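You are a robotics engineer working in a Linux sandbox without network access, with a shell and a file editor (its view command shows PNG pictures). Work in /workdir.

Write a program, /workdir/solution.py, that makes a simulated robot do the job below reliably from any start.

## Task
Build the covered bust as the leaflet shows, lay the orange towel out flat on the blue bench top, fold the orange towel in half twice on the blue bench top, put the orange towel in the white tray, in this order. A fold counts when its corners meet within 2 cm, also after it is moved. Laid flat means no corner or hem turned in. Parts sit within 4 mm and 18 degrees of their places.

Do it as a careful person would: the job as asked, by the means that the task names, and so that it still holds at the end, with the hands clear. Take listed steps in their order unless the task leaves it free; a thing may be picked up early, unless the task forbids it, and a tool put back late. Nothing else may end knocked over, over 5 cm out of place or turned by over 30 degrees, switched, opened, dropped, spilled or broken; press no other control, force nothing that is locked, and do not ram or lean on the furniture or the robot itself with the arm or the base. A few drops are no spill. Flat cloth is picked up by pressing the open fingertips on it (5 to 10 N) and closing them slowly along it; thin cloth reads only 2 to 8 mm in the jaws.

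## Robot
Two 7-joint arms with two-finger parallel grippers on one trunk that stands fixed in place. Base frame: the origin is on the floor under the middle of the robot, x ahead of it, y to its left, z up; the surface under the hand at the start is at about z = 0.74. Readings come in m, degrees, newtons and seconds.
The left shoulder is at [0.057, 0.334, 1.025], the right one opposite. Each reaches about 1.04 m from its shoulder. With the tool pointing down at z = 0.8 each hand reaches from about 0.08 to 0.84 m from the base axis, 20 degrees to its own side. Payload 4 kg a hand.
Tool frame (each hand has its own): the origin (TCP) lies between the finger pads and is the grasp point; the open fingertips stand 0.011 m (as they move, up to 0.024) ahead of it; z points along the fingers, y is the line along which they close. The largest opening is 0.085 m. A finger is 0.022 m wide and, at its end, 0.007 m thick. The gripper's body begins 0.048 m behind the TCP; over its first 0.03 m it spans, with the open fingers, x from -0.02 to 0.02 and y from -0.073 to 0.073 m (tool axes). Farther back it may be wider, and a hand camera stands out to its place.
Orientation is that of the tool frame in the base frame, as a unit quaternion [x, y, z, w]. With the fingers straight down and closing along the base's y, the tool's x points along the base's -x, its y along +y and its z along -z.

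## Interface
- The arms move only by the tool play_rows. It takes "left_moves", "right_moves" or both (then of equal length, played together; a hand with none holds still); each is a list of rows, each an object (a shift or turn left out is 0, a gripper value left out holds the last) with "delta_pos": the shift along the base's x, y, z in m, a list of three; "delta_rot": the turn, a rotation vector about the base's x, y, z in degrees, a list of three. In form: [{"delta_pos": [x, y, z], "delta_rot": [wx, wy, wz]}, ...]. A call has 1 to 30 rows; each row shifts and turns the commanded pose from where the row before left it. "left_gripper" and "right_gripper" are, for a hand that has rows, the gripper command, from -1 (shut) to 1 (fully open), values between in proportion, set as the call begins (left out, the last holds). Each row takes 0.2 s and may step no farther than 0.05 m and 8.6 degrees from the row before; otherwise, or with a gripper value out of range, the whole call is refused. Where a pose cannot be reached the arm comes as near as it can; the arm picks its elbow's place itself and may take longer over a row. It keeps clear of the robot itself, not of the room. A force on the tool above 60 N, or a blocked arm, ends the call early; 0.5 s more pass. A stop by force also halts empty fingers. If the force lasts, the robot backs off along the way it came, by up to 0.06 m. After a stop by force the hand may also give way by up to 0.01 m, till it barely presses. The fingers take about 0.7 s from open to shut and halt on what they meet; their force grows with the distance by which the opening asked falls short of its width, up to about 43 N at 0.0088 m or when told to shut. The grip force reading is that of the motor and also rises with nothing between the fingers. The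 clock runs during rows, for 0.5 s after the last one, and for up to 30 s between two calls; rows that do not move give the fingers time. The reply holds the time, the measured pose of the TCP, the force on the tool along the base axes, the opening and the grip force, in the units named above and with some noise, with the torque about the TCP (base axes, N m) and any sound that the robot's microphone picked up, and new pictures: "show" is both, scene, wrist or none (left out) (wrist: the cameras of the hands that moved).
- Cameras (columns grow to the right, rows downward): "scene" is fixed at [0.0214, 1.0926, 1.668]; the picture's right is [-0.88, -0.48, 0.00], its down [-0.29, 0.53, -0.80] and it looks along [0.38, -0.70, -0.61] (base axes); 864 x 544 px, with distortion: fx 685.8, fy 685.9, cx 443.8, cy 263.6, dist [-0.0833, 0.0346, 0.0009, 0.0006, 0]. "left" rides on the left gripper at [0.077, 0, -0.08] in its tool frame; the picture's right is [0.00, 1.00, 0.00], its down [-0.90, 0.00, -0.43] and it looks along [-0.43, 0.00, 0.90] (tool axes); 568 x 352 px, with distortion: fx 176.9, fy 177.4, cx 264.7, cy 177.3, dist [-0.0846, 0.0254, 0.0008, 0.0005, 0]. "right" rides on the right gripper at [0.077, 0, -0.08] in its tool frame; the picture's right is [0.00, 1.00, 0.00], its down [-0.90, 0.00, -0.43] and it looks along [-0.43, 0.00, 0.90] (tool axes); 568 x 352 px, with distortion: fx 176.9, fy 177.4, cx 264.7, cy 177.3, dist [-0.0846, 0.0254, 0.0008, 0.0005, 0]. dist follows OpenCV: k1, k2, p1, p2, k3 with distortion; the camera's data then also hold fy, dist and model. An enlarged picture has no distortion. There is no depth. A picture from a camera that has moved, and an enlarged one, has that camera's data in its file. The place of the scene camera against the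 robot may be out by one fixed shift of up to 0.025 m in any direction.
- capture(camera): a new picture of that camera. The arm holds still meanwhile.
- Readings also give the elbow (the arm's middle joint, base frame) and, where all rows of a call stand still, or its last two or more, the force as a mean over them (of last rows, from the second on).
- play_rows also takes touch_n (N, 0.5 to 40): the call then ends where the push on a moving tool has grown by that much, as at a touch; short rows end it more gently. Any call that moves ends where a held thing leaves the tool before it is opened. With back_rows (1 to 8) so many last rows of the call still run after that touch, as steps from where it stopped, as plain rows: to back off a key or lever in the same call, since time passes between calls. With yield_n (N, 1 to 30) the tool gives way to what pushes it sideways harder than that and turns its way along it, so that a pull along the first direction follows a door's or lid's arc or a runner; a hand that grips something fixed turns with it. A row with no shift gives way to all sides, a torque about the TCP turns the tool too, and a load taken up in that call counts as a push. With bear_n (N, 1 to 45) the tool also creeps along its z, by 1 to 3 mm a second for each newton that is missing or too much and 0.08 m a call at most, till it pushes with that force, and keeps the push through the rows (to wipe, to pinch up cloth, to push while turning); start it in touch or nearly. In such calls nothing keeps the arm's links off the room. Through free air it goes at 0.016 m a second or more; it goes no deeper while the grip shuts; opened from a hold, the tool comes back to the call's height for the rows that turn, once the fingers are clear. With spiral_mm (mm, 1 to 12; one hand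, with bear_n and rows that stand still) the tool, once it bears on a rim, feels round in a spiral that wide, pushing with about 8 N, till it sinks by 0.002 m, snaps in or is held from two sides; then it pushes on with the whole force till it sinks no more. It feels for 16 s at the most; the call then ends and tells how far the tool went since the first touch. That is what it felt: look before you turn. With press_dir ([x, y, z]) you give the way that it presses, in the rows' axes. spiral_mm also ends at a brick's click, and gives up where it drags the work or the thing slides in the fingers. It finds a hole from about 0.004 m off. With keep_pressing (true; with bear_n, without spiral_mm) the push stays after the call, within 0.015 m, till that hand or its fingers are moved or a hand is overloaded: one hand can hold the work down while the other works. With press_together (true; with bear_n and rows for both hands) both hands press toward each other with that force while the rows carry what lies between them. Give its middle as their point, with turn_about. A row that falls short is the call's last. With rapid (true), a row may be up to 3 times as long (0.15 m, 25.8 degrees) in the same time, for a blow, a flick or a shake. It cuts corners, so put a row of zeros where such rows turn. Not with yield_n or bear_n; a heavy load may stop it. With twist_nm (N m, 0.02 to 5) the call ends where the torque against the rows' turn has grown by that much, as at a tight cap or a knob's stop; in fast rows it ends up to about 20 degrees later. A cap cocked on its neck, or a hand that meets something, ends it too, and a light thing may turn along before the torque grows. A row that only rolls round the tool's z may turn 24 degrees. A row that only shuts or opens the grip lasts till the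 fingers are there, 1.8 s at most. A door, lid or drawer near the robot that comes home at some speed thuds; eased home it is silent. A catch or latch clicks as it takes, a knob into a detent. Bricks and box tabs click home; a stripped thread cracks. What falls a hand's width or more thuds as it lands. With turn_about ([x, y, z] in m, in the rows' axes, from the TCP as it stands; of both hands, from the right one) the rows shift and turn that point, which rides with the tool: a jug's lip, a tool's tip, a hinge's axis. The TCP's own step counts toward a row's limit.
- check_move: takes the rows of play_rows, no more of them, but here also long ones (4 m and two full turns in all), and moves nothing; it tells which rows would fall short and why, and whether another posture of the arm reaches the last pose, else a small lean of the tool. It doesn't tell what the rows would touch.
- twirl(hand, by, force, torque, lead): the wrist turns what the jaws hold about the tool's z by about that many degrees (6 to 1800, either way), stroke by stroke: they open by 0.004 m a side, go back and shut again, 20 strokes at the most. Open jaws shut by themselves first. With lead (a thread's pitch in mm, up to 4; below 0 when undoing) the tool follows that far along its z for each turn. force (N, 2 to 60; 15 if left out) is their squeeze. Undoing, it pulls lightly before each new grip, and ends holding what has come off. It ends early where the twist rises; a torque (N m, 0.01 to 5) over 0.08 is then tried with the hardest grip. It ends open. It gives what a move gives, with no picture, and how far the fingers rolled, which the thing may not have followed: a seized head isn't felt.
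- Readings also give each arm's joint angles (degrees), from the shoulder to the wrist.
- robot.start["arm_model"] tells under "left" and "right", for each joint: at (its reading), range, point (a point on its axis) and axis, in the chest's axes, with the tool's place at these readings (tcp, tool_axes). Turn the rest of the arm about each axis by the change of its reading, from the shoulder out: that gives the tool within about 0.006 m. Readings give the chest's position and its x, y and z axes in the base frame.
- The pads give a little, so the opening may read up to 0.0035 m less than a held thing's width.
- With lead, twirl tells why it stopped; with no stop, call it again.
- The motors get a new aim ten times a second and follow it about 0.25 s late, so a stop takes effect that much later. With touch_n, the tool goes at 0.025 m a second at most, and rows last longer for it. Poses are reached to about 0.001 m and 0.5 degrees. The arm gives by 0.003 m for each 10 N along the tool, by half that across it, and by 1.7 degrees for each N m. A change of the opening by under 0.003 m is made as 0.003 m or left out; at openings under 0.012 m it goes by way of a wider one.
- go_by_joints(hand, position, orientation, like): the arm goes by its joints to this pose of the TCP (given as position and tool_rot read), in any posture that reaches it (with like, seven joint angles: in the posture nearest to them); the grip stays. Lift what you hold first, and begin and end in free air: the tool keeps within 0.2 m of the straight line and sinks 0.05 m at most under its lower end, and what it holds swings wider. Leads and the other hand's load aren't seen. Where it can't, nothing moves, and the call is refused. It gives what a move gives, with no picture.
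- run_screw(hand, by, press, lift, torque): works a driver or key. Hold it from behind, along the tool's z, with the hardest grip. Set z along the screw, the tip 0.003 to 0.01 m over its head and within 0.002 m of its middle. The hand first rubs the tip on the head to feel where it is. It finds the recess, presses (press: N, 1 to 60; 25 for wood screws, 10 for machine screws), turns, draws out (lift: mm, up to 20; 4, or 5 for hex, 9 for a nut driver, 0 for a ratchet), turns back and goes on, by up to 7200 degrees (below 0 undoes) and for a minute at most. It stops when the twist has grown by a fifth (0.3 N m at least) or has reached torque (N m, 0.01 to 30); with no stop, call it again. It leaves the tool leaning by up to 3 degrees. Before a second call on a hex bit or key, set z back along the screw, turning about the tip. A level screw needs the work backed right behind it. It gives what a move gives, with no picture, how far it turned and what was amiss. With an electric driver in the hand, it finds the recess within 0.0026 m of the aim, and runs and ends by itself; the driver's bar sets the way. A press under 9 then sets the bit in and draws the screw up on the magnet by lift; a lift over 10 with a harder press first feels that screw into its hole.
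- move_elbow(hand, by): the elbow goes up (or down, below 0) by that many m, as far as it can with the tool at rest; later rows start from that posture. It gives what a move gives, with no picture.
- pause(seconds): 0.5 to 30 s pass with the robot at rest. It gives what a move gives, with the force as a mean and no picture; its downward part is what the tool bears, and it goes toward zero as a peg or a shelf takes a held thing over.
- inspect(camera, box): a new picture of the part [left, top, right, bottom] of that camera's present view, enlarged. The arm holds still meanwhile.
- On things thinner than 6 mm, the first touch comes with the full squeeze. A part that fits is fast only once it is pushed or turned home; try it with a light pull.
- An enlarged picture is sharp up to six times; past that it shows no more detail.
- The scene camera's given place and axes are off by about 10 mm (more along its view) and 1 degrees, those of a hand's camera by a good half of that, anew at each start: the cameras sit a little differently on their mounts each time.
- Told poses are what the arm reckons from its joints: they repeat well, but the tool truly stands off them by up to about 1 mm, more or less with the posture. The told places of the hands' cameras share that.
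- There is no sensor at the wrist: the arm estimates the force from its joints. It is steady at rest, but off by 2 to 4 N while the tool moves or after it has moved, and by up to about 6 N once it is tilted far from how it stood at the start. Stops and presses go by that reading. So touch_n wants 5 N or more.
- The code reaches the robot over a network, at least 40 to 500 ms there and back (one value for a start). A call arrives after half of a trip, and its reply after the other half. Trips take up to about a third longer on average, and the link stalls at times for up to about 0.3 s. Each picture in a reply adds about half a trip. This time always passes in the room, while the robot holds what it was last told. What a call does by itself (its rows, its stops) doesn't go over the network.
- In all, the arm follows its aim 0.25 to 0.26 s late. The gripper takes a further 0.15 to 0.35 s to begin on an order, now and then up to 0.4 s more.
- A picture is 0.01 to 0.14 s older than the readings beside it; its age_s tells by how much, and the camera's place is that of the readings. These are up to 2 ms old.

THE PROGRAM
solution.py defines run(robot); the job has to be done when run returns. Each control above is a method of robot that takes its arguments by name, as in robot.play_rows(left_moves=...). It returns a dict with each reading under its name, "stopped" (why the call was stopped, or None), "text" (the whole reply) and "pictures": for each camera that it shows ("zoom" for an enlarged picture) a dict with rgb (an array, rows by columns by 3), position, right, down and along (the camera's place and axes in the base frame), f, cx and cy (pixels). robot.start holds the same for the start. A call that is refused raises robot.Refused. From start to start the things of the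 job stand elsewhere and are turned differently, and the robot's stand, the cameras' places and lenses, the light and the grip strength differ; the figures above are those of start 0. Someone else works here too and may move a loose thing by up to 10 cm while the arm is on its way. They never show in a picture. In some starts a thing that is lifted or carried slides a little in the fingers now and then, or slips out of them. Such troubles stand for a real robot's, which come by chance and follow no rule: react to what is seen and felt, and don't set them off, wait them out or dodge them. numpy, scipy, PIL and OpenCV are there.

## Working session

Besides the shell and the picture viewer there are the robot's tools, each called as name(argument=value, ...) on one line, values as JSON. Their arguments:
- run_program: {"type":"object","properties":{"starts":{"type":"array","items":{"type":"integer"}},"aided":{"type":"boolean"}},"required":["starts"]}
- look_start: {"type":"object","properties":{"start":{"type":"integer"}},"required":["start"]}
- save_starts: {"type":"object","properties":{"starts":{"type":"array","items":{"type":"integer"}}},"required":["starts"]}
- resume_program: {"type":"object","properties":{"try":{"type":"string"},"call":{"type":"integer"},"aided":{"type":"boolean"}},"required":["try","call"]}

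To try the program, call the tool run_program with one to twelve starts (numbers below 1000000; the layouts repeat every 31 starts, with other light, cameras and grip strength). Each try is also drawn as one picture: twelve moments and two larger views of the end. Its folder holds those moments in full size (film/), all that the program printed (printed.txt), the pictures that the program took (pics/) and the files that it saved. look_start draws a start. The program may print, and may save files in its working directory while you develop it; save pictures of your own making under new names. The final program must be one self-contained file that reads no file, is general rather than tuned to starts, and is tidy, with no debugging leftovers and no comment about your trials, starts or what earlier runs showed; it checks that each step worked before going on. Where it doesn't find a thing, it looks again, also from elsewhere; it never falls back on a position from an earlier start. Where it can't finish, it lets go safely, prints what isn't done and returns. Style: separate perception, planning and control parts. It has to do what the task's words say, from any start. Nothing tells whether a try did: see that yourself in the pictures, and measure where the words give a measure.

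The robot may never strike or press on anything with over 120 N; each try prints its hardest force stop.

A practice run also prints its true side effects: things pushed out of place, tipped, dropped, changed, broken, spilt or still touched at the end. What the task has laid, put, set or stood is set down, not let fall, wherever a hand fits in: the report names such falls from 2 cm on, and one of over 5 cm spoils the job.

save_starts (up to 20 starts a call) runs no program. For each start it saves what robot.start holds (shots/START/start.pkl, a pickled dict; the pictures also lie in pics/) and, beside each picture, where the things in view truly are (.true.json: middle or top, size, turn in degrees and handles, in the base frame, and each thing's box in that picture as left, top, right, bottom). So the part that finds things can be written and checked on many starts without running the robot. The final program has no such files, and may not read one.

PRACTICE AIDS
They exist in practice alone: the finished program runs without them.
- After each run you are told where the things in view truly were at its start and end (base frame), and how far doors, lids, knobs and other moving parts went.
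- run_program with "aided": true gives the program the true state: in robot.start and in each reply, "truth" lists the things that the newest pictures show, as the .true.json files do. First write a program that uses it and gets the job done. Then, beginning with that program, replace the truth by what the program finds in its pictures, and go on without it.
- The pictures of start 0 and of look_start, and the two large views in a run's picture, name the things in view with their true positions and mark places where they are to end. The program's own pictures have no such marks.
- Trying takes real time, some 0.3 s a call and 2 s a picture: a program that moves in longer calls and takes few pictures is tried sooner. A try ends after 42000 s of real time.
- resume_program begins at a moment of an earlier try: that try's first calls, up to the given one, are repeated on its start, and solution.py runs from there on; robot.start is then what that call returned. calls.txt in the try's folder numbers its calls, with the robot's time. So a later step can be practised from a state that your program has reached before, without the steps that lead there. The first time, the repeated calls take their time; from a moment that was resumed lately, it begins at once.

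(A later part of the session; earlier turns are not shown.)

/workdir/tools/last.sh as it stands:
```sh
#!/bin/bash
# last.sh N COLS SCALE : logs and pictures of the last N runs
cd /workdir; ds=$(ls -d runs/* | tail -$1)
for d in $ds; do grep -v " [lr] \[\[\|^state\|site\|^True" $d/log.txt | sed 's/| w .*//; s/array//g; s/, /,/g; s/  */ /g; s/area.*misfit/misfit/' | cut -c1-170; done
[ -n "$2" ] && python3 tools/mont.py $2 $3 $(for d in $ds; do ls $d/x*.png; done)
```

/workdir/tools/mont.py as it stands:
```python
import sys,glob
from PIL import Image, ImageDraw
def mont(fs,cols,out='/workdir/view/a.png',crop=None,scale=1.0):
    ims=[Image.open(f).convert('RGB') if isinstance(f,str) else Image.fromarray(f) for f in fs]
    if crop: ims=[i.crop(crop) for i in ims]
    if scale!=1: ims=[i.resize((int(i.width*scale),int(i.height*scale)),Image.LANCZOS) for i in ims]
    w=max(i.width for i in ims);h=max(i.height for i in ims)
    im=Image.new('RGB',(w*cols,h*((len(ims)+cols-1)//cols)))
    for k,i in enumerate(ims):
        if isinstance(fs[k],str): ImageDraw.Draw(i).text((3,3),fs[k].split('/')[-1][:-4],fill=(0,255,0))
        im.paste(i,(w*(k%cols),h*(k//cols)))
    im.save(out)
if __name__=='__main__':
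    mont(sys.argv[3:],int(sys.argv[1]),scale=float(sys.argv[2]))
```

resume_program(try="087_start1", call=202, aided=true)

```text
start 1: the program ran to its end; ended at 408 s after 43 calls; force stops 0; side effects: none; picture: runs/097_start1/film.png
truly, at the start (base frame, m): walnut plinth middle [0.424, 0.153, 0.761], turned -116.0 degrees; grey bust neck middle [0.521, 0.388, 0.772], turned -122.0 degrees; grey bust head middle [0.532, 0.096, 0.773], turned 123.0 degrees; clear dust cover middle [0.708, 0.323, 0.825], turned -138.0 degrees; orange towel middle [0.571, -0.214, 0.759], its own corners [[0.532, -0.182, 0.741], [0.63, -0.111, 0.754], [0.62, -0.21, 0.769], [0.516, -0.348, 0.741]], 30% lying open; blue bench top top [0.72, -0.15, 0.74], turned -90.0 degrees; white tray top [0.56, -0.52, 0.744], turned -90.0 degrees; bust stand middle [0.665, 0.14, 0.757], turned -90.0 degrees; white tray middle [0.56, -0.52, 0.755], turned -90.0 degrees; leaflet middle [0.876, -0.218, 0.873], turned -78.0 degrees
truly, at the end (base frame, m): walnut plinth middle [0.666, 0.118, 0.781], turned -91.0 degrees; grey bust neck middle [0.666, 0.122, 0.814], turned -90.0 degrees; grey bust head middle [0.665, 0.148, 0.863], turned -90.0 degrees; clear dust cover middle [0.665, 0.138, 0.839], turned -137.0 degrees; orange towel middle [0.435, -0.072, 0.744], its own corners [[0.38, -0.166, 0.745], [0.377, -0.159, 0.745], [0.38, -0.168, 0.742], [0.381, -0.166, 0.741]], 26% lying open; blue bench top top [0.72, -0.15, 0.74], turned -90.0 degrees; white tray top [0.56, -0.523, 0.744], turned -90.0 degrees; bust stand middle [0.665, 0.14, 0.757], turned -90.0 degrees
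```

resume_program(try="087_start1", call=202, aided=true)

```text
start 1: the program ran to its end; ended at 415 s after 58 calls; force stops 0; side effects: none; picture: runs/098_start1/film.png
truly, at the start (base frame, m): walnut plinth middle [0.424, 0.153, 0.761], turned -116.0 degrees; grey bust neck middle [0.521, 0.388, 0.772], turned -122.0 degrees; grey bust head middle [0.532, 0.096, 0.773], turned 123.0 degrees; clear dust cover middle [0.708, 0.323, 0.825], turned -138.0 degrees; orange towel middle [0.571, -0.214, 0.759], its own corners [[0.532, -0.182, 0.741], [0.63, -0.111, 0.754], [0.62, -0.21, 0.769], [0.516, -0.348, 0.741]], 30% lying open; blue bench top top [0.72, -0.15, 0.74], turned -90.0 degrees; white tray top [0.56, -0.52, 0.744], turned -90.0 degrees; bust stand middle [0.665, 0.14, 0.757], turned -90.0 degrees; white tray middle [0.56, -0.52, 0.755], turned -90.0 degrees; leaflet middle [0.876, -0.218, 0.873], turned -78.0 degrees
truly, at the end (base frame, m): walnut plinth middle [0.666, 0.118, 0.781], turned -91.0 degrees; grey bust neck middle [0.666, 0.122, 0.814], turned -90.0 degrees; grey bust head middle [0.665, 0.148, 0.863], turned -90.0 degrees; clear dust cover middle [0.665, 0.138, 0.839], turned -137.0 degrees; orange towel middle [0.432, 0.029, 0.743], its own corners [[0.381, 0.213, 0.741], [0.379, 0.211, 0.742], [0.387, -0.16, 0.742], [0.387, -0.158, 0.741]], 48% lying open; blue bench top top [0.72, -0.15, 0.74], turned -90.0 degrees; white tray top [0.56, -0.523, 0.744], turned -90.0 degrees; bust stand middle [0.665, 0.14, 0.757], turned -90.0 degrees
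```

resume_program(try="087_start1", call=202, aided=true)

```text
start 1: the program ran to its end; ended at 409 s after 43 calls; force stops 0; side effects: none; picture: runs/099_start1/film.png
truly, at the start (base frame, m): walnut plinth middle [0.424, 0.153, 0.761], turned -116.0 degrees; grey bust neck middle [0.521, 0.388, 0.772], turned -122.0 degrees; grey bust head middle [0.532, 0.096, 0.773], turned 123.0 degrees; clear dust cover middle [0.708, 0.323, 0.825], turned -138.0 degrees; orange towel middle [0.571, -0.214, 0.759], its own corners [[0.532, -0.182, 0.741], [0.63, -0.111, 0.754], [0.62, -0.21, 0.769], [0.516, -0.348, 0.741]], 30% lying open; blue bench top top [0.72, -0.15, 0.74], turned -90.0 degrees; white tray top [0.56, -0.52, 0.744], turned -90.0 degrees; bust stand middle [0.665, 0.14, 0.757], turned -90.0 degrees; white tray middle [0.56, -0.52, 0.755], turned -90.0 degrees; leaflet middle [0.876, -0.218, 0.873], turned -78.0 degrees
truly, at the end (base frame, m): walnut plinth middle [0.666, 0.118, 0.781], turned -91.0 degrees; grey bust neck middle [0.666, 0.122, 0.814], turned -90.0 degrees; grey bust head middle [0.665, 0.148, 0.863], turned -90.0 degrees; clear dust cover middle [0.665, 0.138, 0.839], turned -137.0 degrees; orange towel middle [0.438, -0.074, 0.744], its own corners [[0.384, -0.168, 0.744], [0.381, -0.16, 0.744], [0.384, -0.172, 0.743], [0.385, -0.17, 0.741]], 27% lying open; blue bench top top [0.72, -0.15, 0.74], turned -90.0 degrees; white tray top [0.56, -0.523, 0.744], turned -90.0 degrees; bust stand middle [0.665, 0.14, 0.757], turned -90.0 degrees
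```

```bash
cd /workdir && tools/last.sh 3 5 0.9 | grep -v "^#\|^right"
```

```text
VARIANT 0
HALVED [[23,24,-24,-22],[-188,-185,185,189],[2,1,-4,-4]]
left [57.0,55.8,28.1,73.4,-37.2,52.8,-97.9] [ 499.2 -124.1 781.7] [258.7 1.3 -9. ] F [-3.3 0.6 -0.7] w 2.4
PACKET [[0,2,-2,0],[-3,-1,6,-1],[2,1,5,5]] [[380,-166,5],[377,-159,5],[380,-168,2],[381,-166,1]] open 0.26 top 16 SPREAD 10
VARIANT 1
HALVED [[25,25,-26,-23],[-188,-185,184,189],[2,1,-4,-4]]
 SHORT right hand out of reach,approached as far as the arm can: row 3 (row 3: the arm would meet the robot's body; short by 0.01 m and 4.0 degrees)
 SHORT right hand out of reach,approached as far as the arm can: row 1 (row 1: the arm would meet the robot's body; short by 0.012 m and 2.0 degrees)
 SHORT right hand out of reach,approached as far as the arm can: row 1 (row 1: the arm would meet the robot's body; short by 0.008 m and 1.0 degrees)
 SHORT right hand out of reach,approached as far as the arm can: row 1 (row 1: the arm would meet the robot's body; short by 0.008 m and 2.0 degrees)
 SHORT right hand out of reach,approached as far as the arm can: row 1 (row 1: the arm would meet the robot's body; short by 0.008 m and 2.0 degrees)
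 SHORT right hand out of reach,approached as far as the arm can: row 1 (row 1: the arm would meet the robot's body; short by 0.008 m and 2.0 degrees)
left [16.4,39.7,-1.1,110.4,1.6,29.5,-26.4] [468.4 203.1 766.7] [187.7 0.5 -0.1] F [-0.8 2.5 6.8] w 2.0
 SHORT right hand out of reach,approached as far as the arm can: row 1 (row 1: the arm would meet the robot's body; short by 0.015 m and 2.0 degrees)
False
 SHORT right hand out of reach,approached as far as the arm can: row 1 (row 1: the arm would meet the robot's body; short by 0.013 m and 4.0 degrees)
False
 SHORT right hand out of reach,approached as far as the arm can: row 2 (row 2: the arm would meet the robot's body; short by 0.01 m and 5.0 degrees)
False
 SHORT right hand out of reach,approached as far as the arm can: row 1 (row 1: the arm would meet the robot's body; short by 0.009 m and 5.0 degrees)
 SHORT right hand out of reach,approached as far as the arm can: row 1 (row 1: the arm would meet the robot's body; short by 0.009 m and 5.0 degrees)
False
left [23.1,39.7,-0.3,105.0,0.8,35.4,-31.7] [473.1 151.7 782.1] [187.7 -0. 0.3] F [-0.6 1.7 0. ] w 2.0
 SHORT right hand out of reach,approached as far as the arm can: row 1 (row 1: the arm would meet the robot's body; short by 0.004 m and 2.0 degrees)
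 SHORT right hand out of reach,approached as far as the arm can: row 1 (row 1: the arm would meet the robot's body; short by 0.005 m and 3.0 degrees)
 SHORT right hand out of reach,approached as far as the arm can: row 1 (row 1: the arm would meet the robot's body; short by 0.005 m and 3.0 degrees)
 SHORT right hand out of reach,approached as far as the arm can: row 2 (row 2: the arm would meet the robot's body; short by 0.007 m and 4.0 degrees)
 SHORT right hand out of reach,approached as far as the arm can: row 1 (row 1: the arm would meet the robot's body; short by 0.008 m and 4.0 degrees)
PACKET [[4,4,-4,-2],[-186,-184,184,186],[2,1,2,1]] [[381,213,1],[379,211,2],[387,-160,2],[387,-158,1]] open 0.48 top 21 PAIRS 3
VARIANT 2
HALVED [[24,24,-23,-25],[-188,-186,188,184],[2,1,-5,-4]]
left [59.0,61.0,30.1,60.9,-28.7,64.9,-108.9] [ 498.1 -128.7 780. ] [258.8 0. 0.3] F [0.1 1.8 1.3] w 2.4
PACKET [[0,2,0,-2],[-4,-2,0,8],[3,1,4,4]] [[384,-168,4],[381,-160,4],[384,-172,3],[385,-170,1]] open 0.27 top 20 SPREAD 12
```

View /workdir/view/a.png

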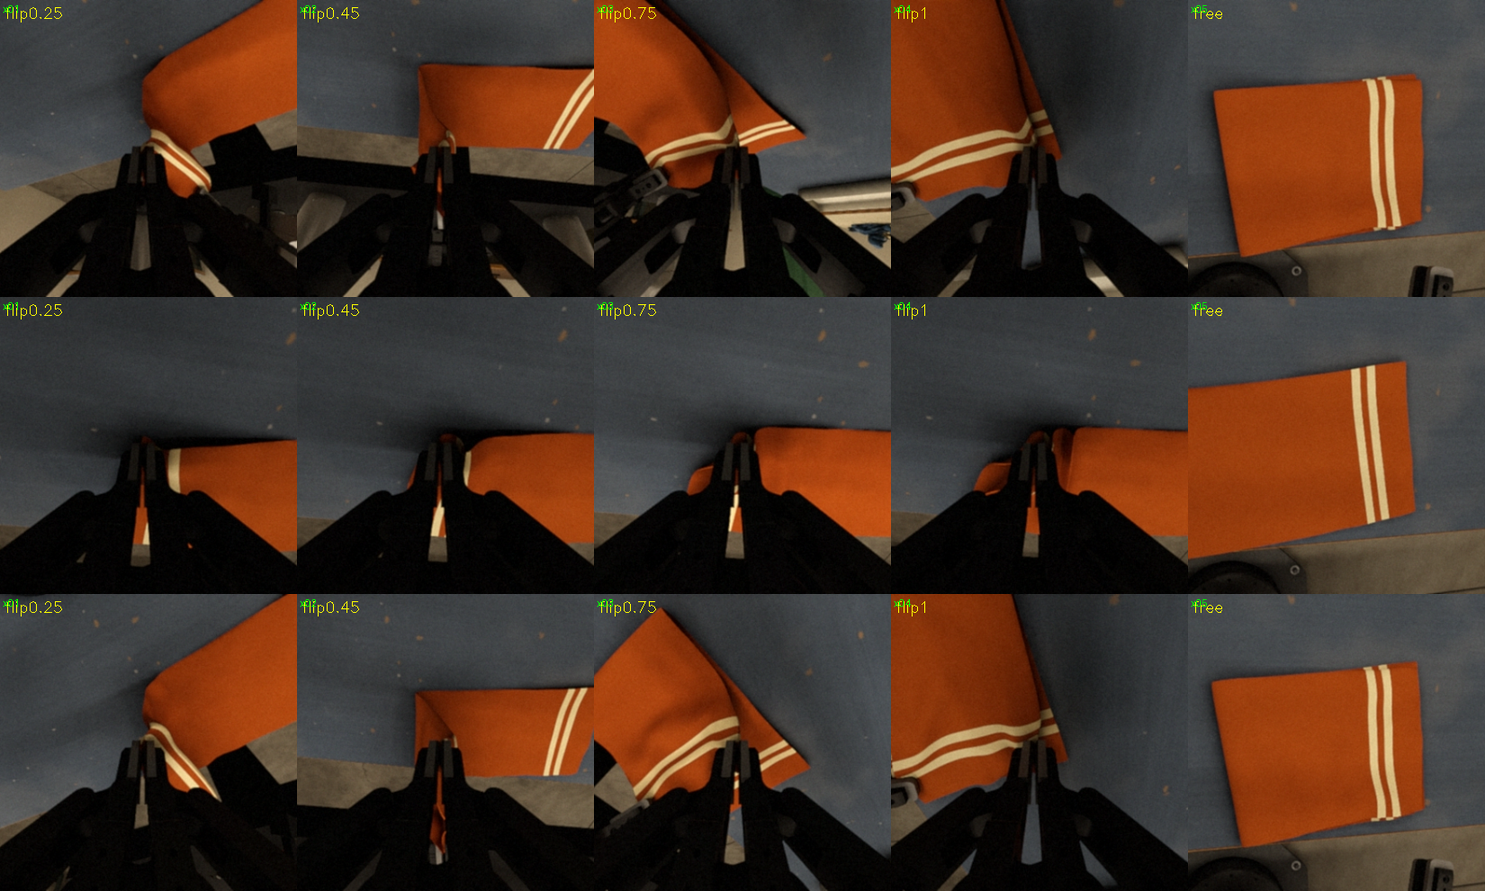

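```bash
cd /workdir && wc -l src/*.py && cat src/00_head.py src/10_camera.py
```

```text
    71 src/00_head.py
   147 src/10_camera.py
   217 src/20_things.py
   102 src/25_bench.py
   176 src/30_cloth.py
   232 src/40_plan.py
   327 src/45_cloth_plan.py
   178 src/50_control.py
    82 src/55_work.py
   248 src/60_bust.py
   281 src/70_towel.py
    26 src/80_run.py
  2087 total
"""Build the covered dog bust, spread and fold the orange towel, and put it in the white tray.

The file has four parts:
  perception  turns the hand cameras' pictures into places and shapes,
  planning    chooses grasps and paths from those,
  control     moves the arms and reads them,
  job         runs the steps in their order and checks each of them.
Lengths are in metres and angles in degrees, in the robot's base frame.
"""
from collections import namedtuple
from functools import cached_property
from itertools import combinations, islice, product

import cv2
import numpy as np
from scipy.ndimage import maximum_filter1d
from scipy.optimize import least_squares
from scipy.spatial import ConvexHull, cKDTree
from scipy.spatial.transform import Rotation

BENCH_Z = 0.74
SIDE = {"left": 1, "right": -1}
UP = np.array([0.0, 0.0, 1.0])


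class Trouble(Exception):
    """A step that cannot be finished."""


def wrap(angle, period=360.0):
    return (angle + period / 2) % period - period / 2


def heading(vector):
    return float(np.degrees(np.arctan2(vector[1], vector[0])))


def direction(angle):
    return np.array([np.cos(np.radians(angle)), np.sin(np.radians(angle))])


def turned(points, angle):
    """Points (x, y or x, y, z) turned about the vertical."""
    points = np.array(points, float)
    c, s = direction(angle)
    points[..., :2] = points[..., :2] @ np.array([[c, s], [-s, c]])
    return points


def unit(vector):
    return vector / max(np.linalg.norm(vector), 1e-9)


def at_height(xy, height):
    """The point that lies so high over the bench."""
    return np.array([xy[0], xy[1], BENCH_Z + height])


def tool_rotation(attitude):
    """Attitude is (yaw, lean to x, lean to y); all zero has the fingers down, closing along y."""
    yaw, lean_x, lean_y = attitude
    return (Rotation.from_rotvec([lean_y, -lean_x, 0], degrees=True)
            * Rotation.from_euler("z", yaw, degrees=True) * Rotation.from_quat([0, 1, 0, 0]))


def tool_attitude(rotation, near_yaw):
    x, y, z = rotation.apply(UP)
    lean = np.degrees(np.arctan2(np.hypot(x, y), -z)) * unit(np.array([x, y]))
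    yaw = heading((Rotation.from_rotvec([-lean[1], lean[0], 0], degrees=True) * rotation).apply([-1, 0, 0]))
    return np.array([near_yaw + wrap(yaw - near_yaw), *lean])


# ======================================================================================
# Perception: cameras
# ======================================================================================

CAMERA_PLACE = np.array([0.077, 0.0, -0.08])
CAMERA_AXES = np.array([[0.0, -0.903, -0.43], [1.0, 0.0, 0.0], [0.0, -0.43, 0.903]])

# Tests on redness, yellowness and lightness against the bench top.
MATERIALS = {
    "bench": lambda red, yellow, light: (yellow < 0.06) & (red < 0.06),
    "clear": lambda red, yellow, light: (yellow < 0.17) & (red < 0.08),
    "tint": lambda red, yellow, light: (yellow - red > 0.055) & (red < 0.07) & (yellow < 0.22),
    "stone": lambda red, yellow, light: ((yellow - red > 0.105) & (yellow > 0.17) & (red > 0.05) & (red < 0.3)
                                         & (light > -1.0)),
    "black": lambda red, yellow, light: (red > 0.08) & (red < 0.3) & (yellow - red < 0.14) & (light < 0.1),
    "white": lambda red, yellow, light: (red > 0.08) & (red < 0.3) & (yellow - red < 0.14) & (light > 0.4),
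    "wood": lambda red, yellow, light: (red > 0.3) & (yellow < 0.9) & (yellow - red < 0.2),
    "brass": lambda red, yellow, light: (yellow > 0.7) & (red < 0.6 * yellow),
    "orange": lambda red, yellow, light: (red > 0.6) & (yellow > 0.8),
    "cloth": lambda red, yellow, light: (red > 0.43) & (yellow > 0.42),
    "stripe": lambda red, yellow, light: (red <= 0.43) & (yellow > 0.2) & (light > 0.1),
}


def disc(width):
    return cv2.getStructuringElement(cv2.MORPH_ELLIPSE, (width, width))


class View:
    """An enlarged picture of a hand camera, corrected for the camera's seat on its mount and its colour cast."""

    def __init__(self, picture, mount, bench_tone=0.0):
        self.picture, self.bench_tone = picture, bench_tone
        self.rgb = np.ascontiguousarray(picture["rgb"], np.uint8)
        self.f = picture["f"]
        self.middle = np.array([picture["cx"], picture["cy"]])
        told = np.stack([picture["right"], picture["down"], picture["along"]], axis=1)
        self.origin = np.asarray(picture["position"]) + told @ mount[:3]
        self.axes = told @ Rotation.from_rotvec(mount[3:]).as_matrix()

    @cached_property
    def tone(self):
        """Logarithms of red over green, green over blue and brightness, each less the bench's."""
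        red, green, blue = np.log(cv2.GaussianBlur(self.rgb.astype(np.float32), (0, 0), 1.2) + 3).transpose(2, 0, 1)
        return np.dstack([red - green, green - blue, green]) - np.float32(self.bench_tone)

    def shows(self, material, least=5):
        """Mask of the patches of that material that are at least so many pixels wide."""
        mask = MATERIALS[material](*self.tone.transpose(2, 0, 1)).astype(np.uint8)
        return cv2.morphologyEx(mask, cv2.MORPH_OPEN, disc(least))

    def project(self, points):
        local = (np.asarray(points) - self.origin) @ self.axes
        return local[..., :2] / np.maximum(local[..., 2:], 1e-3) * self.f + self.middle

    def rays(self, pixels):
        flat = (np.asarray(pixels) - self.middle) / self.f
        rays = np.concatenate([flat, np.ones_like(flat[..., :1])], axis=-1) @ self.axes.T
        return rays / np.linalg.norm(rays, axis=-1, keepdims=True)

    def sample(self, spots, height=0.0):
        """The colours at rows of spots on the level so high over the bench."""
        pixels = self.project(np.insert(spots, 2, BENCH_Z + height, axis=-1)).astype(np.float32)
        return cv2.remap(self.rgb.astype(np.float32), pixels, None, cv2.INTER_LINEAR)

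    def pixel_size(self, point):
        return (point - self.origin) @ self.axes[:, 2] / self.f

    def on_level(self, pixels, height=0.0):
        """Where the pixels' rays meet the level so high over the bench."""
        rays = self.rays(pixels)
        return self.origin[:2] + rays[..., :2] * (BENCH_Z + height - self.origin[2]) / rays[..., 2:]


def find_bench_tone(pictures):
    """The commonest tone among the bluer pixels, which is that of the bench top."""
    tones = np.concatenate([View(picture, np.zeros(6)).tone[::6, ::6].reshape(-1, 3) for picture in pictures])
    blueness = -tones[:, :2].sum(axis=1)
    return np.median(tones[blueness > np.percentile(blueness, 85) - 0.08], axis=0)


def find_specks(rgb):
    """Pixels of the small light marks on a plain surface."""
    plain = cv2.medianBlur(rgb, 21).astype(np.float32)
    window = np.ones((15, 15), np.uint8)
    spread = (cv2.dilate(plain, window) - cv2.erode(plain, window)) / (plain + 15)
    even = spread.max(axis=2) < 0.16
    if not even.any():
        return np.zeros((0, 2))
    lift = (cv2.GaussianBlur(rgb[..., 0].astype(np.float32), (0, 0), 1.0) - plain[..., 0]) / (plain[..., 0] + 15)
    limit = max(0.09, 7 * np.median(np.abs(lift[even])))
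    count, labels, stats, _ = cv2.connectedComponentsWithStats((lift > limit).astype(np.uint8))
    specks = []
    for label in range(1, count):
        left, top, width, height, area = stats[label]
        if not 3 <= area <= 200 or max(width, height) > 20:
            continue
        v, u = np.nonzero(labels[top:top + height, left:left + width] == label)
        v, u = v + top, u + left
        if even[v, u].all() and min(u.min(), v.min()) > 0 and u.max() < rgb.shape[1] - 1 and v.max() < rgb.shape[0] - 1:
            weight = np.maximum(lift[v, u] - 0.4 * lift[v, u].max(), 0)
            specks.append([u @ weight / weight.sum(), v @ weight / weight.sum()])
    return np.reshape(specks, (-1, 2))


def fit_mount(stations):
    """The camera's shift and turn on its mount that make the bench's specks agree from all stations.

    A station is a list of pictures from one pose. Where too few specks agree, the camera is taken to sit as told.
    """
    seen = [[(picture, find_specks(np.ascontiguousarray(picture["rgb"], np.uint8))) for picture in pictures]
            for pictures in stations]
    seen = [station for station in seen if sum(len(specks) for _, specks in station) >= 5]
    couples = [(i, j) for i in range(len(seen)) for j in range(i)]

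    def places(mount):
        return [np.concatenate([View(picture, mount).on_level(specks) for picture, specks in station])
                for station in seen]

    def misfit(mount):
        spots = places(mount)
        gaps = np.concatenate([(spots[i][a] - spots[j][b]).ravel() for i, j, a, b in matches])
        return np.r_[gaps / 0.0005, mount[:3] / 0.005, mount[3:] / 0.01]

    mount, matches = np.zeros(6), []
    spots = places(mount)
    for i, j in couples:
        shifts = spots[i][:, None] - spots[j][None]
        a, b = np.nonzero(np.linalg.norm(shifts, axis=2) < 0.035)
        if len(a):
            agree = np.linalg.norm(shifts[a, b][:, None] - shifts[a, b][None], axis=2) < 0.003
            best = agree[agree.sum(axis=1).argmax()]
            if best.sum() >= 7:
                matches.append((i, j, a[best], b[best]))
    if len(matches) < 3:
        return np.zeros(6)
    for gate in (0.004, 0.003, 0.002):
        mount = least_squares(misfit, mount, loss="cauchy", x_scale=0.001).x
        spots, matches = places(mount), []
        for i, j in couples:
            gaps, nearest = cKDTree(spots[j]).query(spots[i])
            matches.append((i, j, np.nonzero(gaps < gate)[0], nearest[gaps < gate]))
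    if sum(len(match[2]) for match in matches) < 40:
        return np.zeros(6)
    return least_squares(misfit, mount, loss="soft_l1", x_scale=0.001).x
```

```bash
cd /workdir && cat src/70_towel.py
```

```text
# ======================================================================================
# Job: the towel
# ======================================================================================


class Towel:
    """Lays the towel out flat, folds it twice and puts it in the tray."""

    def __init__(self, place):
        self.place, self.arms = place, place.arms
        self.site = find_site(place.plan, place.obstacles())
        self.near = np.array([self.site.front + 0.22, self.site.middle])
        self.folds, self.crease_side, self.poor_lays = 0, None, 0
        self.held_side, self.dragged, self.ironed = None, set(), set()
        debug(f'site {self.site[:2]}')

    def fold_and_stow(self):
        """Look, and make the move that the towel is ready for. Where a fold has gone wrong, it is laid out anew."""
        for _ in range(100):
            cloth = self.see()
            if self.folds == 2 and cloth.lies_quartered(self.crease_side):
                debug('QUARTERED')
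                if self.place.plan.tray_holds(cloth.outline):
                    return
                self.stow(cloth)
            elif self.folds >= 1 and cloth.lies_halved(direction(0)) and self.fold(cloth, second_fold(cloth, self.site), self.take_ridge):
                self.folds = 2
            elif cloth.lies_flat() and self.fold(cloth, first_fold(cloth, self.site), self.take):
                self.folds = 1
            else:
                self.spread(cloth)
        raise Trouble("the towel did not come to lie as it should")

    def view_from_above(self, spot, distance=0.45):
        """A view straight down on the spot, with the other hand out of the way."""
        arms, target = self.arms, at_height(spot, 0)
        hand = "left" if spot[1] > 0 else "right"
        outward = unit((target - SHOULDER[hand])[:2])
        goals = [viewpoint(target, np.r_[SIDE[hand] * 180, [10, 0] + lean * outward], distance, 10) for lean in range(0, 45, 5)]
        goal = {**HOME, hand: next((goal for goal in goals if reachable(hand, *goal)), goals[-1])}
        arms.follow({each: [leaned_to_reach(each, np.r_[arms.position(each)[:2], max(arms.position(each)[2], 1.0)],
                                            arms.attitude(each)), goal[each]] for each in SIDE}, opening=FULL_OPENING, rest=1)
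        return arms.look(hand, target, 0.48 * distance)

    def see(self):
        """The towel as it lies now."""
        height = 0.002 * 2 ** self.folds + 0.004 * self.place.plan.tray_holds(self.near)
        for distance in (0.45, 0.45, 0.55, 0.45):
            view = self.view_from_above(self.near, distance)
            cloth = Cloth(view, self.near, height)
            debug_view(view, cloth)
            if cloth.area > 0.006:
                self.near = (cloth.outline.min(axis=0) + cloth.outline.max(axis=0)) / 2
                if cloth.whole:
                    return cloth
            else:
                self.place.survey(SURVEY[:3])
                if self.place.plan.towel.any():
                    self.near = np.median(self.place.plan.grid.spots(self.place.plan.towel), axis=0)
        if cloth.area <= 0.006:
            raise Trouble("the towel was not found")
        return cloth

    def holding(self, hands):
        return all(0.0008 < self.arms.width(hand) < 0.02 for hand in hands)

    def come_down(self, cloth, holds):
        """Bring the open fingers to the cloth. False, with the hands still clear, if it has been moved meanwhile."""
        arms, paths = self.arms, approaches(holds)
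        hand, (pinch, _) = next(iter(holds.items()))
        for idle in SIDE.keys() - holds.keys():
            arms.go(idle, *HOME[idle])
        if not arms.follow({hand: path[:2] for hand, path in paths.items()}, opening=pinch.opening, rest=1):
            debug('hover short')
            arms.go_home()
            return False
        if not cloth.still_at(arms.look(hand, at_height(pinch.spot, 0), 0.06), pinch.spot):
            debug('towel moved')
            return False
        return arms.follow({hand: path[2:] for hand, path in paths.items()}, step=0.014)

    def take(self, cloth, holds, least=0.0014):
        """Pinch the towel. False, with the hands clear again, if they did not catch that thickness of it."""
        arms, pinches = self.arms, {hand: pinch for hand, (pinch, _) in holds.items()}
        if not self.come_down(cloth, holds):
            return False
        arms.pinch(pinches)
        debug(f'pinched {[(hand, holds[hand][1][1], round(1000 * arms.width(hand), 1)) for hand in holds]}')
        if all(arms.width(hand) > least for hand in holds):
            return True
        arms.unpinch(holds, next(iter(pinches.values())).opening)
        return False

    def take_ridge(self, cloth, holds):
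        """Pinch up both layers with the right hand, and close the left on the ridge, since a second press shifts them."""
        arms, (pinch, left), (first, right) = self.arms, holds["left"], holds["right"]
        if not self.come_down(cloth, {"left": (pinch, raised(left, 0.045)), "right": (first, right)}):
            return False
        arms.pinch({"right": first})
        arms.go("right", *raised(right, 0.022), step=0.008, rest=2)
        debug(f'ridge {1000 * arms.width("right"):.1f}')
        if arms.width("right") > TWO_LAYERS:
            arms.go("left", *raised(left, 0.008), step=0.012)
            arms.close_slowly("left")
            debug(f'ridge left {1000 * arms.width("left"):.1f}')
            if arms.width("left") < TWO_LAYERS:
                arms.grip(["left"], pinch.opening, rest=3)
                arms.pinch({"left": pinch})
                debug(f'ridge left again {1000 * arms.width("left"):.1f}')
            if arms.width("left") > TWO_LAYERS:
                return True
            arms.unpinch(["left"], pinch.opening)
        arms.go("right", *raised(right, 0.004), step=0.008)
        arms.unpinch(["right"], first.opening)
        return False

    def let_go(self, hands, outward=(0, 0), stroke=0.012):
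        """Open so that the inner fingers stay, stroke the pinched fold outward as far as there is room, and rise."""
        arms, opening, outward = self.arms, 0.024, np.array(outward)
        starts = {hand: arms.waypoint(hand) for hand in hands}
        stroke = next((length for length in np.arange(stroke, 0, -0.004) if all(
            clearance(shifted(start, length * outward), hand_balls(opening), self.site.columns) > 0.005 for start in starts.values())), 0)
        arms.follow({hand: [shifted(start, min(opening / 2, stroke) * outward)] for hand, start in starts.items()},
                    step=0.008, opening=opening, rest=2)
        arms.follow({hand: [raised(shifted(start, stroke * outward), by) for by in (0, 0.06)] for hand, start in starts.items()},
                    step=0.009)

    def laid_anew(self, near, held_side=None):
        self.near, self.held_side, self.dragged, self.ironed = near, held_side, set(), set()

    def trail(self, hand, middle):
        """Hang the towel from the hand and lay it across the bench. The other hand goes out of the way first."""
        arms = self.arms
        for idle in SIDE.keys() - {hand}:
            arms.follow({idle: [raised(arms.waypoint(idle), 0.06), HOME[idle]]}, opening=PINCH_OPENING)
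        done = arms.follow({hand: trailing_path(hand, arms.waypoint(hand), middle, self.site)}, step=0.022, turn=6)
        debug(f'trailed {hand} {done} {arms.width(hand)}')
        self.laid_anew(arms.position(hand)[:2] - [0, SIDE[hand] * 0.2 * done])
        self.let_go([hand], (0, SIDE[hand]), STROKE)

    def give_up_hold(self):
        """Lay down whatever the hands still hold."""
        holder = max(SIDE, key=lambda hand: self.holding([hand]))
        debug(f'give up {[self.arms.width(hand) for hand in SIDE]}')
        if self.holding([holder]):
            self.trail(holder, self.arms.position(holder)[:2])

    def stretch(self):
        """Draw the hands apart until the cloth between them is taut. Returns the span just short of that."""
        arms, step = self.arms, 0.008
        arms.grip(SIDE, 0, rest=3)
        slack = arms.tension()
        while self.holding(SIDE):
            span = np.linalg.norm(arms.position("left") - arms.position("right"))
            if span > 1.04 * TOWEL_LENGTH or arms.tension() - slack > 5:
                debug(f'stretched {span:.3f}')
                return span - step
            arms.follow({hand: [shifted(arms.waypoint(hand), [0, side * step / 2])] for hand, side in SIDE.items()}, rest=2)
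        return np.inf

    def lay(self, span, inward, short):
        """Lay the sheet that hangs between the hands, with its long side across the bench."""
        arms, site = self.arms, self.site
        paths, outward, held_side = forward_paths(site, span, arms.yaw), (1, 0), 2
        for sideways, way in sideways_paths(site, span, arms.yaw, inward) if short and span < 0.8 * TOWEL_LENGTH else ():
            if arms.can_follow(sideways):
                paths, outward, held_side = sideways, (0, way), 2 + way
                break
        arms.follow(paths, step=0.022, turn=6)
        down = all(arms.position(hand)[2] < BENCH_Z + 0.07 and arms.position(hand)[0] > site.front for hand in SIDE)
        debug(f'laid inward {inward} outward {outward} {down}')
        if down:
            self.let_go(SIDE, outward, STROKE)
            self.laid_anew(np.array([site.front + 0.18, site.middle]), held_side)
        return down

    def lay_by_hem(self, cloth, pinches, short):
        """Take the towel at both ends of a hem and lay it. False if the arms cannot do that."""
        arms = self.arms
        for holds, paths in islice(two_hand_holds(pinches, self.site), 20):
            if arms.can_follow({hand: path[::3] + paths[hand] for hand, path in approaches(holds).items()}):
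                break
        else:
            return False
        if self.take(cloth, holds):
            span = self.stretch() if arms.follow(paths, step=0.025, turn=6) else np.inf
            pinch, (_, attitude) = holds["left"]
            if not (span < TOWEL_LENGTH and self.lay(span, turned(pinch.inward, arms.yaw["left"] - attitude[0]), short)):
                self.give_up_hold()
        return True

    def lay_by_corner(self, cloth):
        """Hang the towel from one hand and lay it, so that its corners come to show."""
        for holds in one_hand_holds(cloth, self.site)[:12]:
            if self.arms.can_follow(approaches(holds)):
                if self.take(cloth, holds):
                    self.trail(*holds, cloth.middle)
                return

    def smooth(self, cloth):
        """Drag the open towel so that a hem or corner that lies under it rolls out. False if no such drag is left."""
        side, drags = smoothing_drag(cloth, self.site, self.held_side, self.dragged) or (None, None)
        if side is None or len(self.dragged) >= 3:
            return False
        holds = {hand: (Pinch(start[0][:2], opening=0.012), start) for hand, (start, _) in drags.items()}
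        if self.come_down(cloth, holds):
            self.arms.drag({hand: shift for hand, (_, shift) in drags.items()}, 0.012)
            self.arms.follow({hand: [raised(self.arms.waypoint(hand), 0.05)] for hand in drags}, step=0.02)
            self.dragged.add(side)
            debug(f'dragged from side {side} {[1000 * shift for _, shift in drags.values()]}')
        return True

    def iron(self, cloth):
        """Stroke a corner that is turned up outward, with the other hand holding the towel. False if none is left."""
        arms = self.arms
        for corner in np.argsort(-cloth.corner_gaps):
            plan = corner_stroke(cloth, self.site, corner)
            if cloth.corner_gaps[corner] > 0.006 and corner not in self.ironed and plan is not None:
                holder, hold, stroker, path = plan
                if self.come_down(cloth, {hand: (Pinch(start[0][:2], opening=0), start) for hand, start in ((holder, hold), (stroker, path[1]))}):
                    arms.hold_down(holder)
                    arms.follow({stroker: path[1:]}, step=0.012)
                    arms.shift(holder, 0.05 * UP, step=0.02)
                    self.ironed.add(corner)
                    debug(f'ironed {corner} {1000 * cloth.corner_gaps}')
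                return True
        return False

    def spread(self, cloth):
        """One move toward a flat towel: tidy it if it lies open, else lay it by a hem whose ends show, or by a corner."""
        remedies = (self.iron, self.smooth) if self.dragged else (self.smooth, self.iron)
        if cloth.lies_open() and any(remedy(cloth) for remedy in remedies):
            return
        self.poor_lays = 0 if cloth.lies_open() else self.poor_lays + 1
        pairs = [pair for pair in (long_side_pinches if cloth.lies_open() else hem_pinches)(cloth)
                 if pair[0] > 0.15 and all(on_the_bench(pinch, self.site) for pinch in pair[1])]
        pairs.sort(key=lambda pair: 0.5 * (pair[1][0].spot[0] + pair[1][1].spot[0]) - pair[0])
        debug(f'pairs {[(round(float(odds), 2), np.round(1000 * np.r_[p[0].spot, p[1].spot]).astype(int).tolist(), int(s)) for odds, p, s in pairs[:2]]}')
        if self.poor_lays > 3 or self.folds == 2 or not any(self.lay_by_hem(cloth, *pair[1:]) for pair in pairs):
            self.lay_by_corner(cloth)
            self.poor_lays = 0
        self.folds = 0

    def fold(self, cloth, fold, take):
        """One try at that fold. False if the towel lies where the hands cannot make it."""
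        arms = self.arms
        if not workable({hand: path[2:] for hand, path in approaches(fold.holds).items()}, self.site, fold.holds["right"][0].opening):
            debug('fold not workable')
            return False
        debug(f'FOLD {self.folds + 1}')
        if take(cloth, fold.holds):
            if arms.follow(fold.hoist, step=0.02, turn=6, rest=2) and arms.follow(fold.lay, step=0.015):
                self.let_go(SIDE, (1, 0))
                self.laid_anew(np.array([self.site.front + 0.13, self.site.middle]))
                self.crease_side = direction(0)
            else:
                self.give_up_hold()
        return True

    def stow(self, cloth):
        """One try at drawing the folded towel into the tray by its crease."""
        arms = self.arms
        self.find_tray()
        holds, path = stowing(cloth, self.crease_side, self.place.plan.tray, self.site)
        debug('STOW')
        if self.take(cloth, holds, TWO_LAYERS):
            arms.follow(path, step=0.015)
            self.crease_side = direction(arms.yaw["right"])
            self.near = arms.position("right")[:2] - 0.08 * self.crease_side
            arms.unpinch(holds, STOW_OPENING)

    def find_tray(self):
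        plan = self.place.plan
        if plan.tray is None or not plan.find_tray([self.view_from_above(plan.tray[:2])], 0.03):
            debug('tray not seen')
            self.place.survey()
        if self.place.plan.tray is None:
            raise Trouble("the tray was not found")
        debug(f'tray {self.place.plan.tray * [1000, 1000, 1]} {TRUTH["white tray"]["centre"]}')
        self.site = self.site._replace(columns=self.place.obstacles())
```

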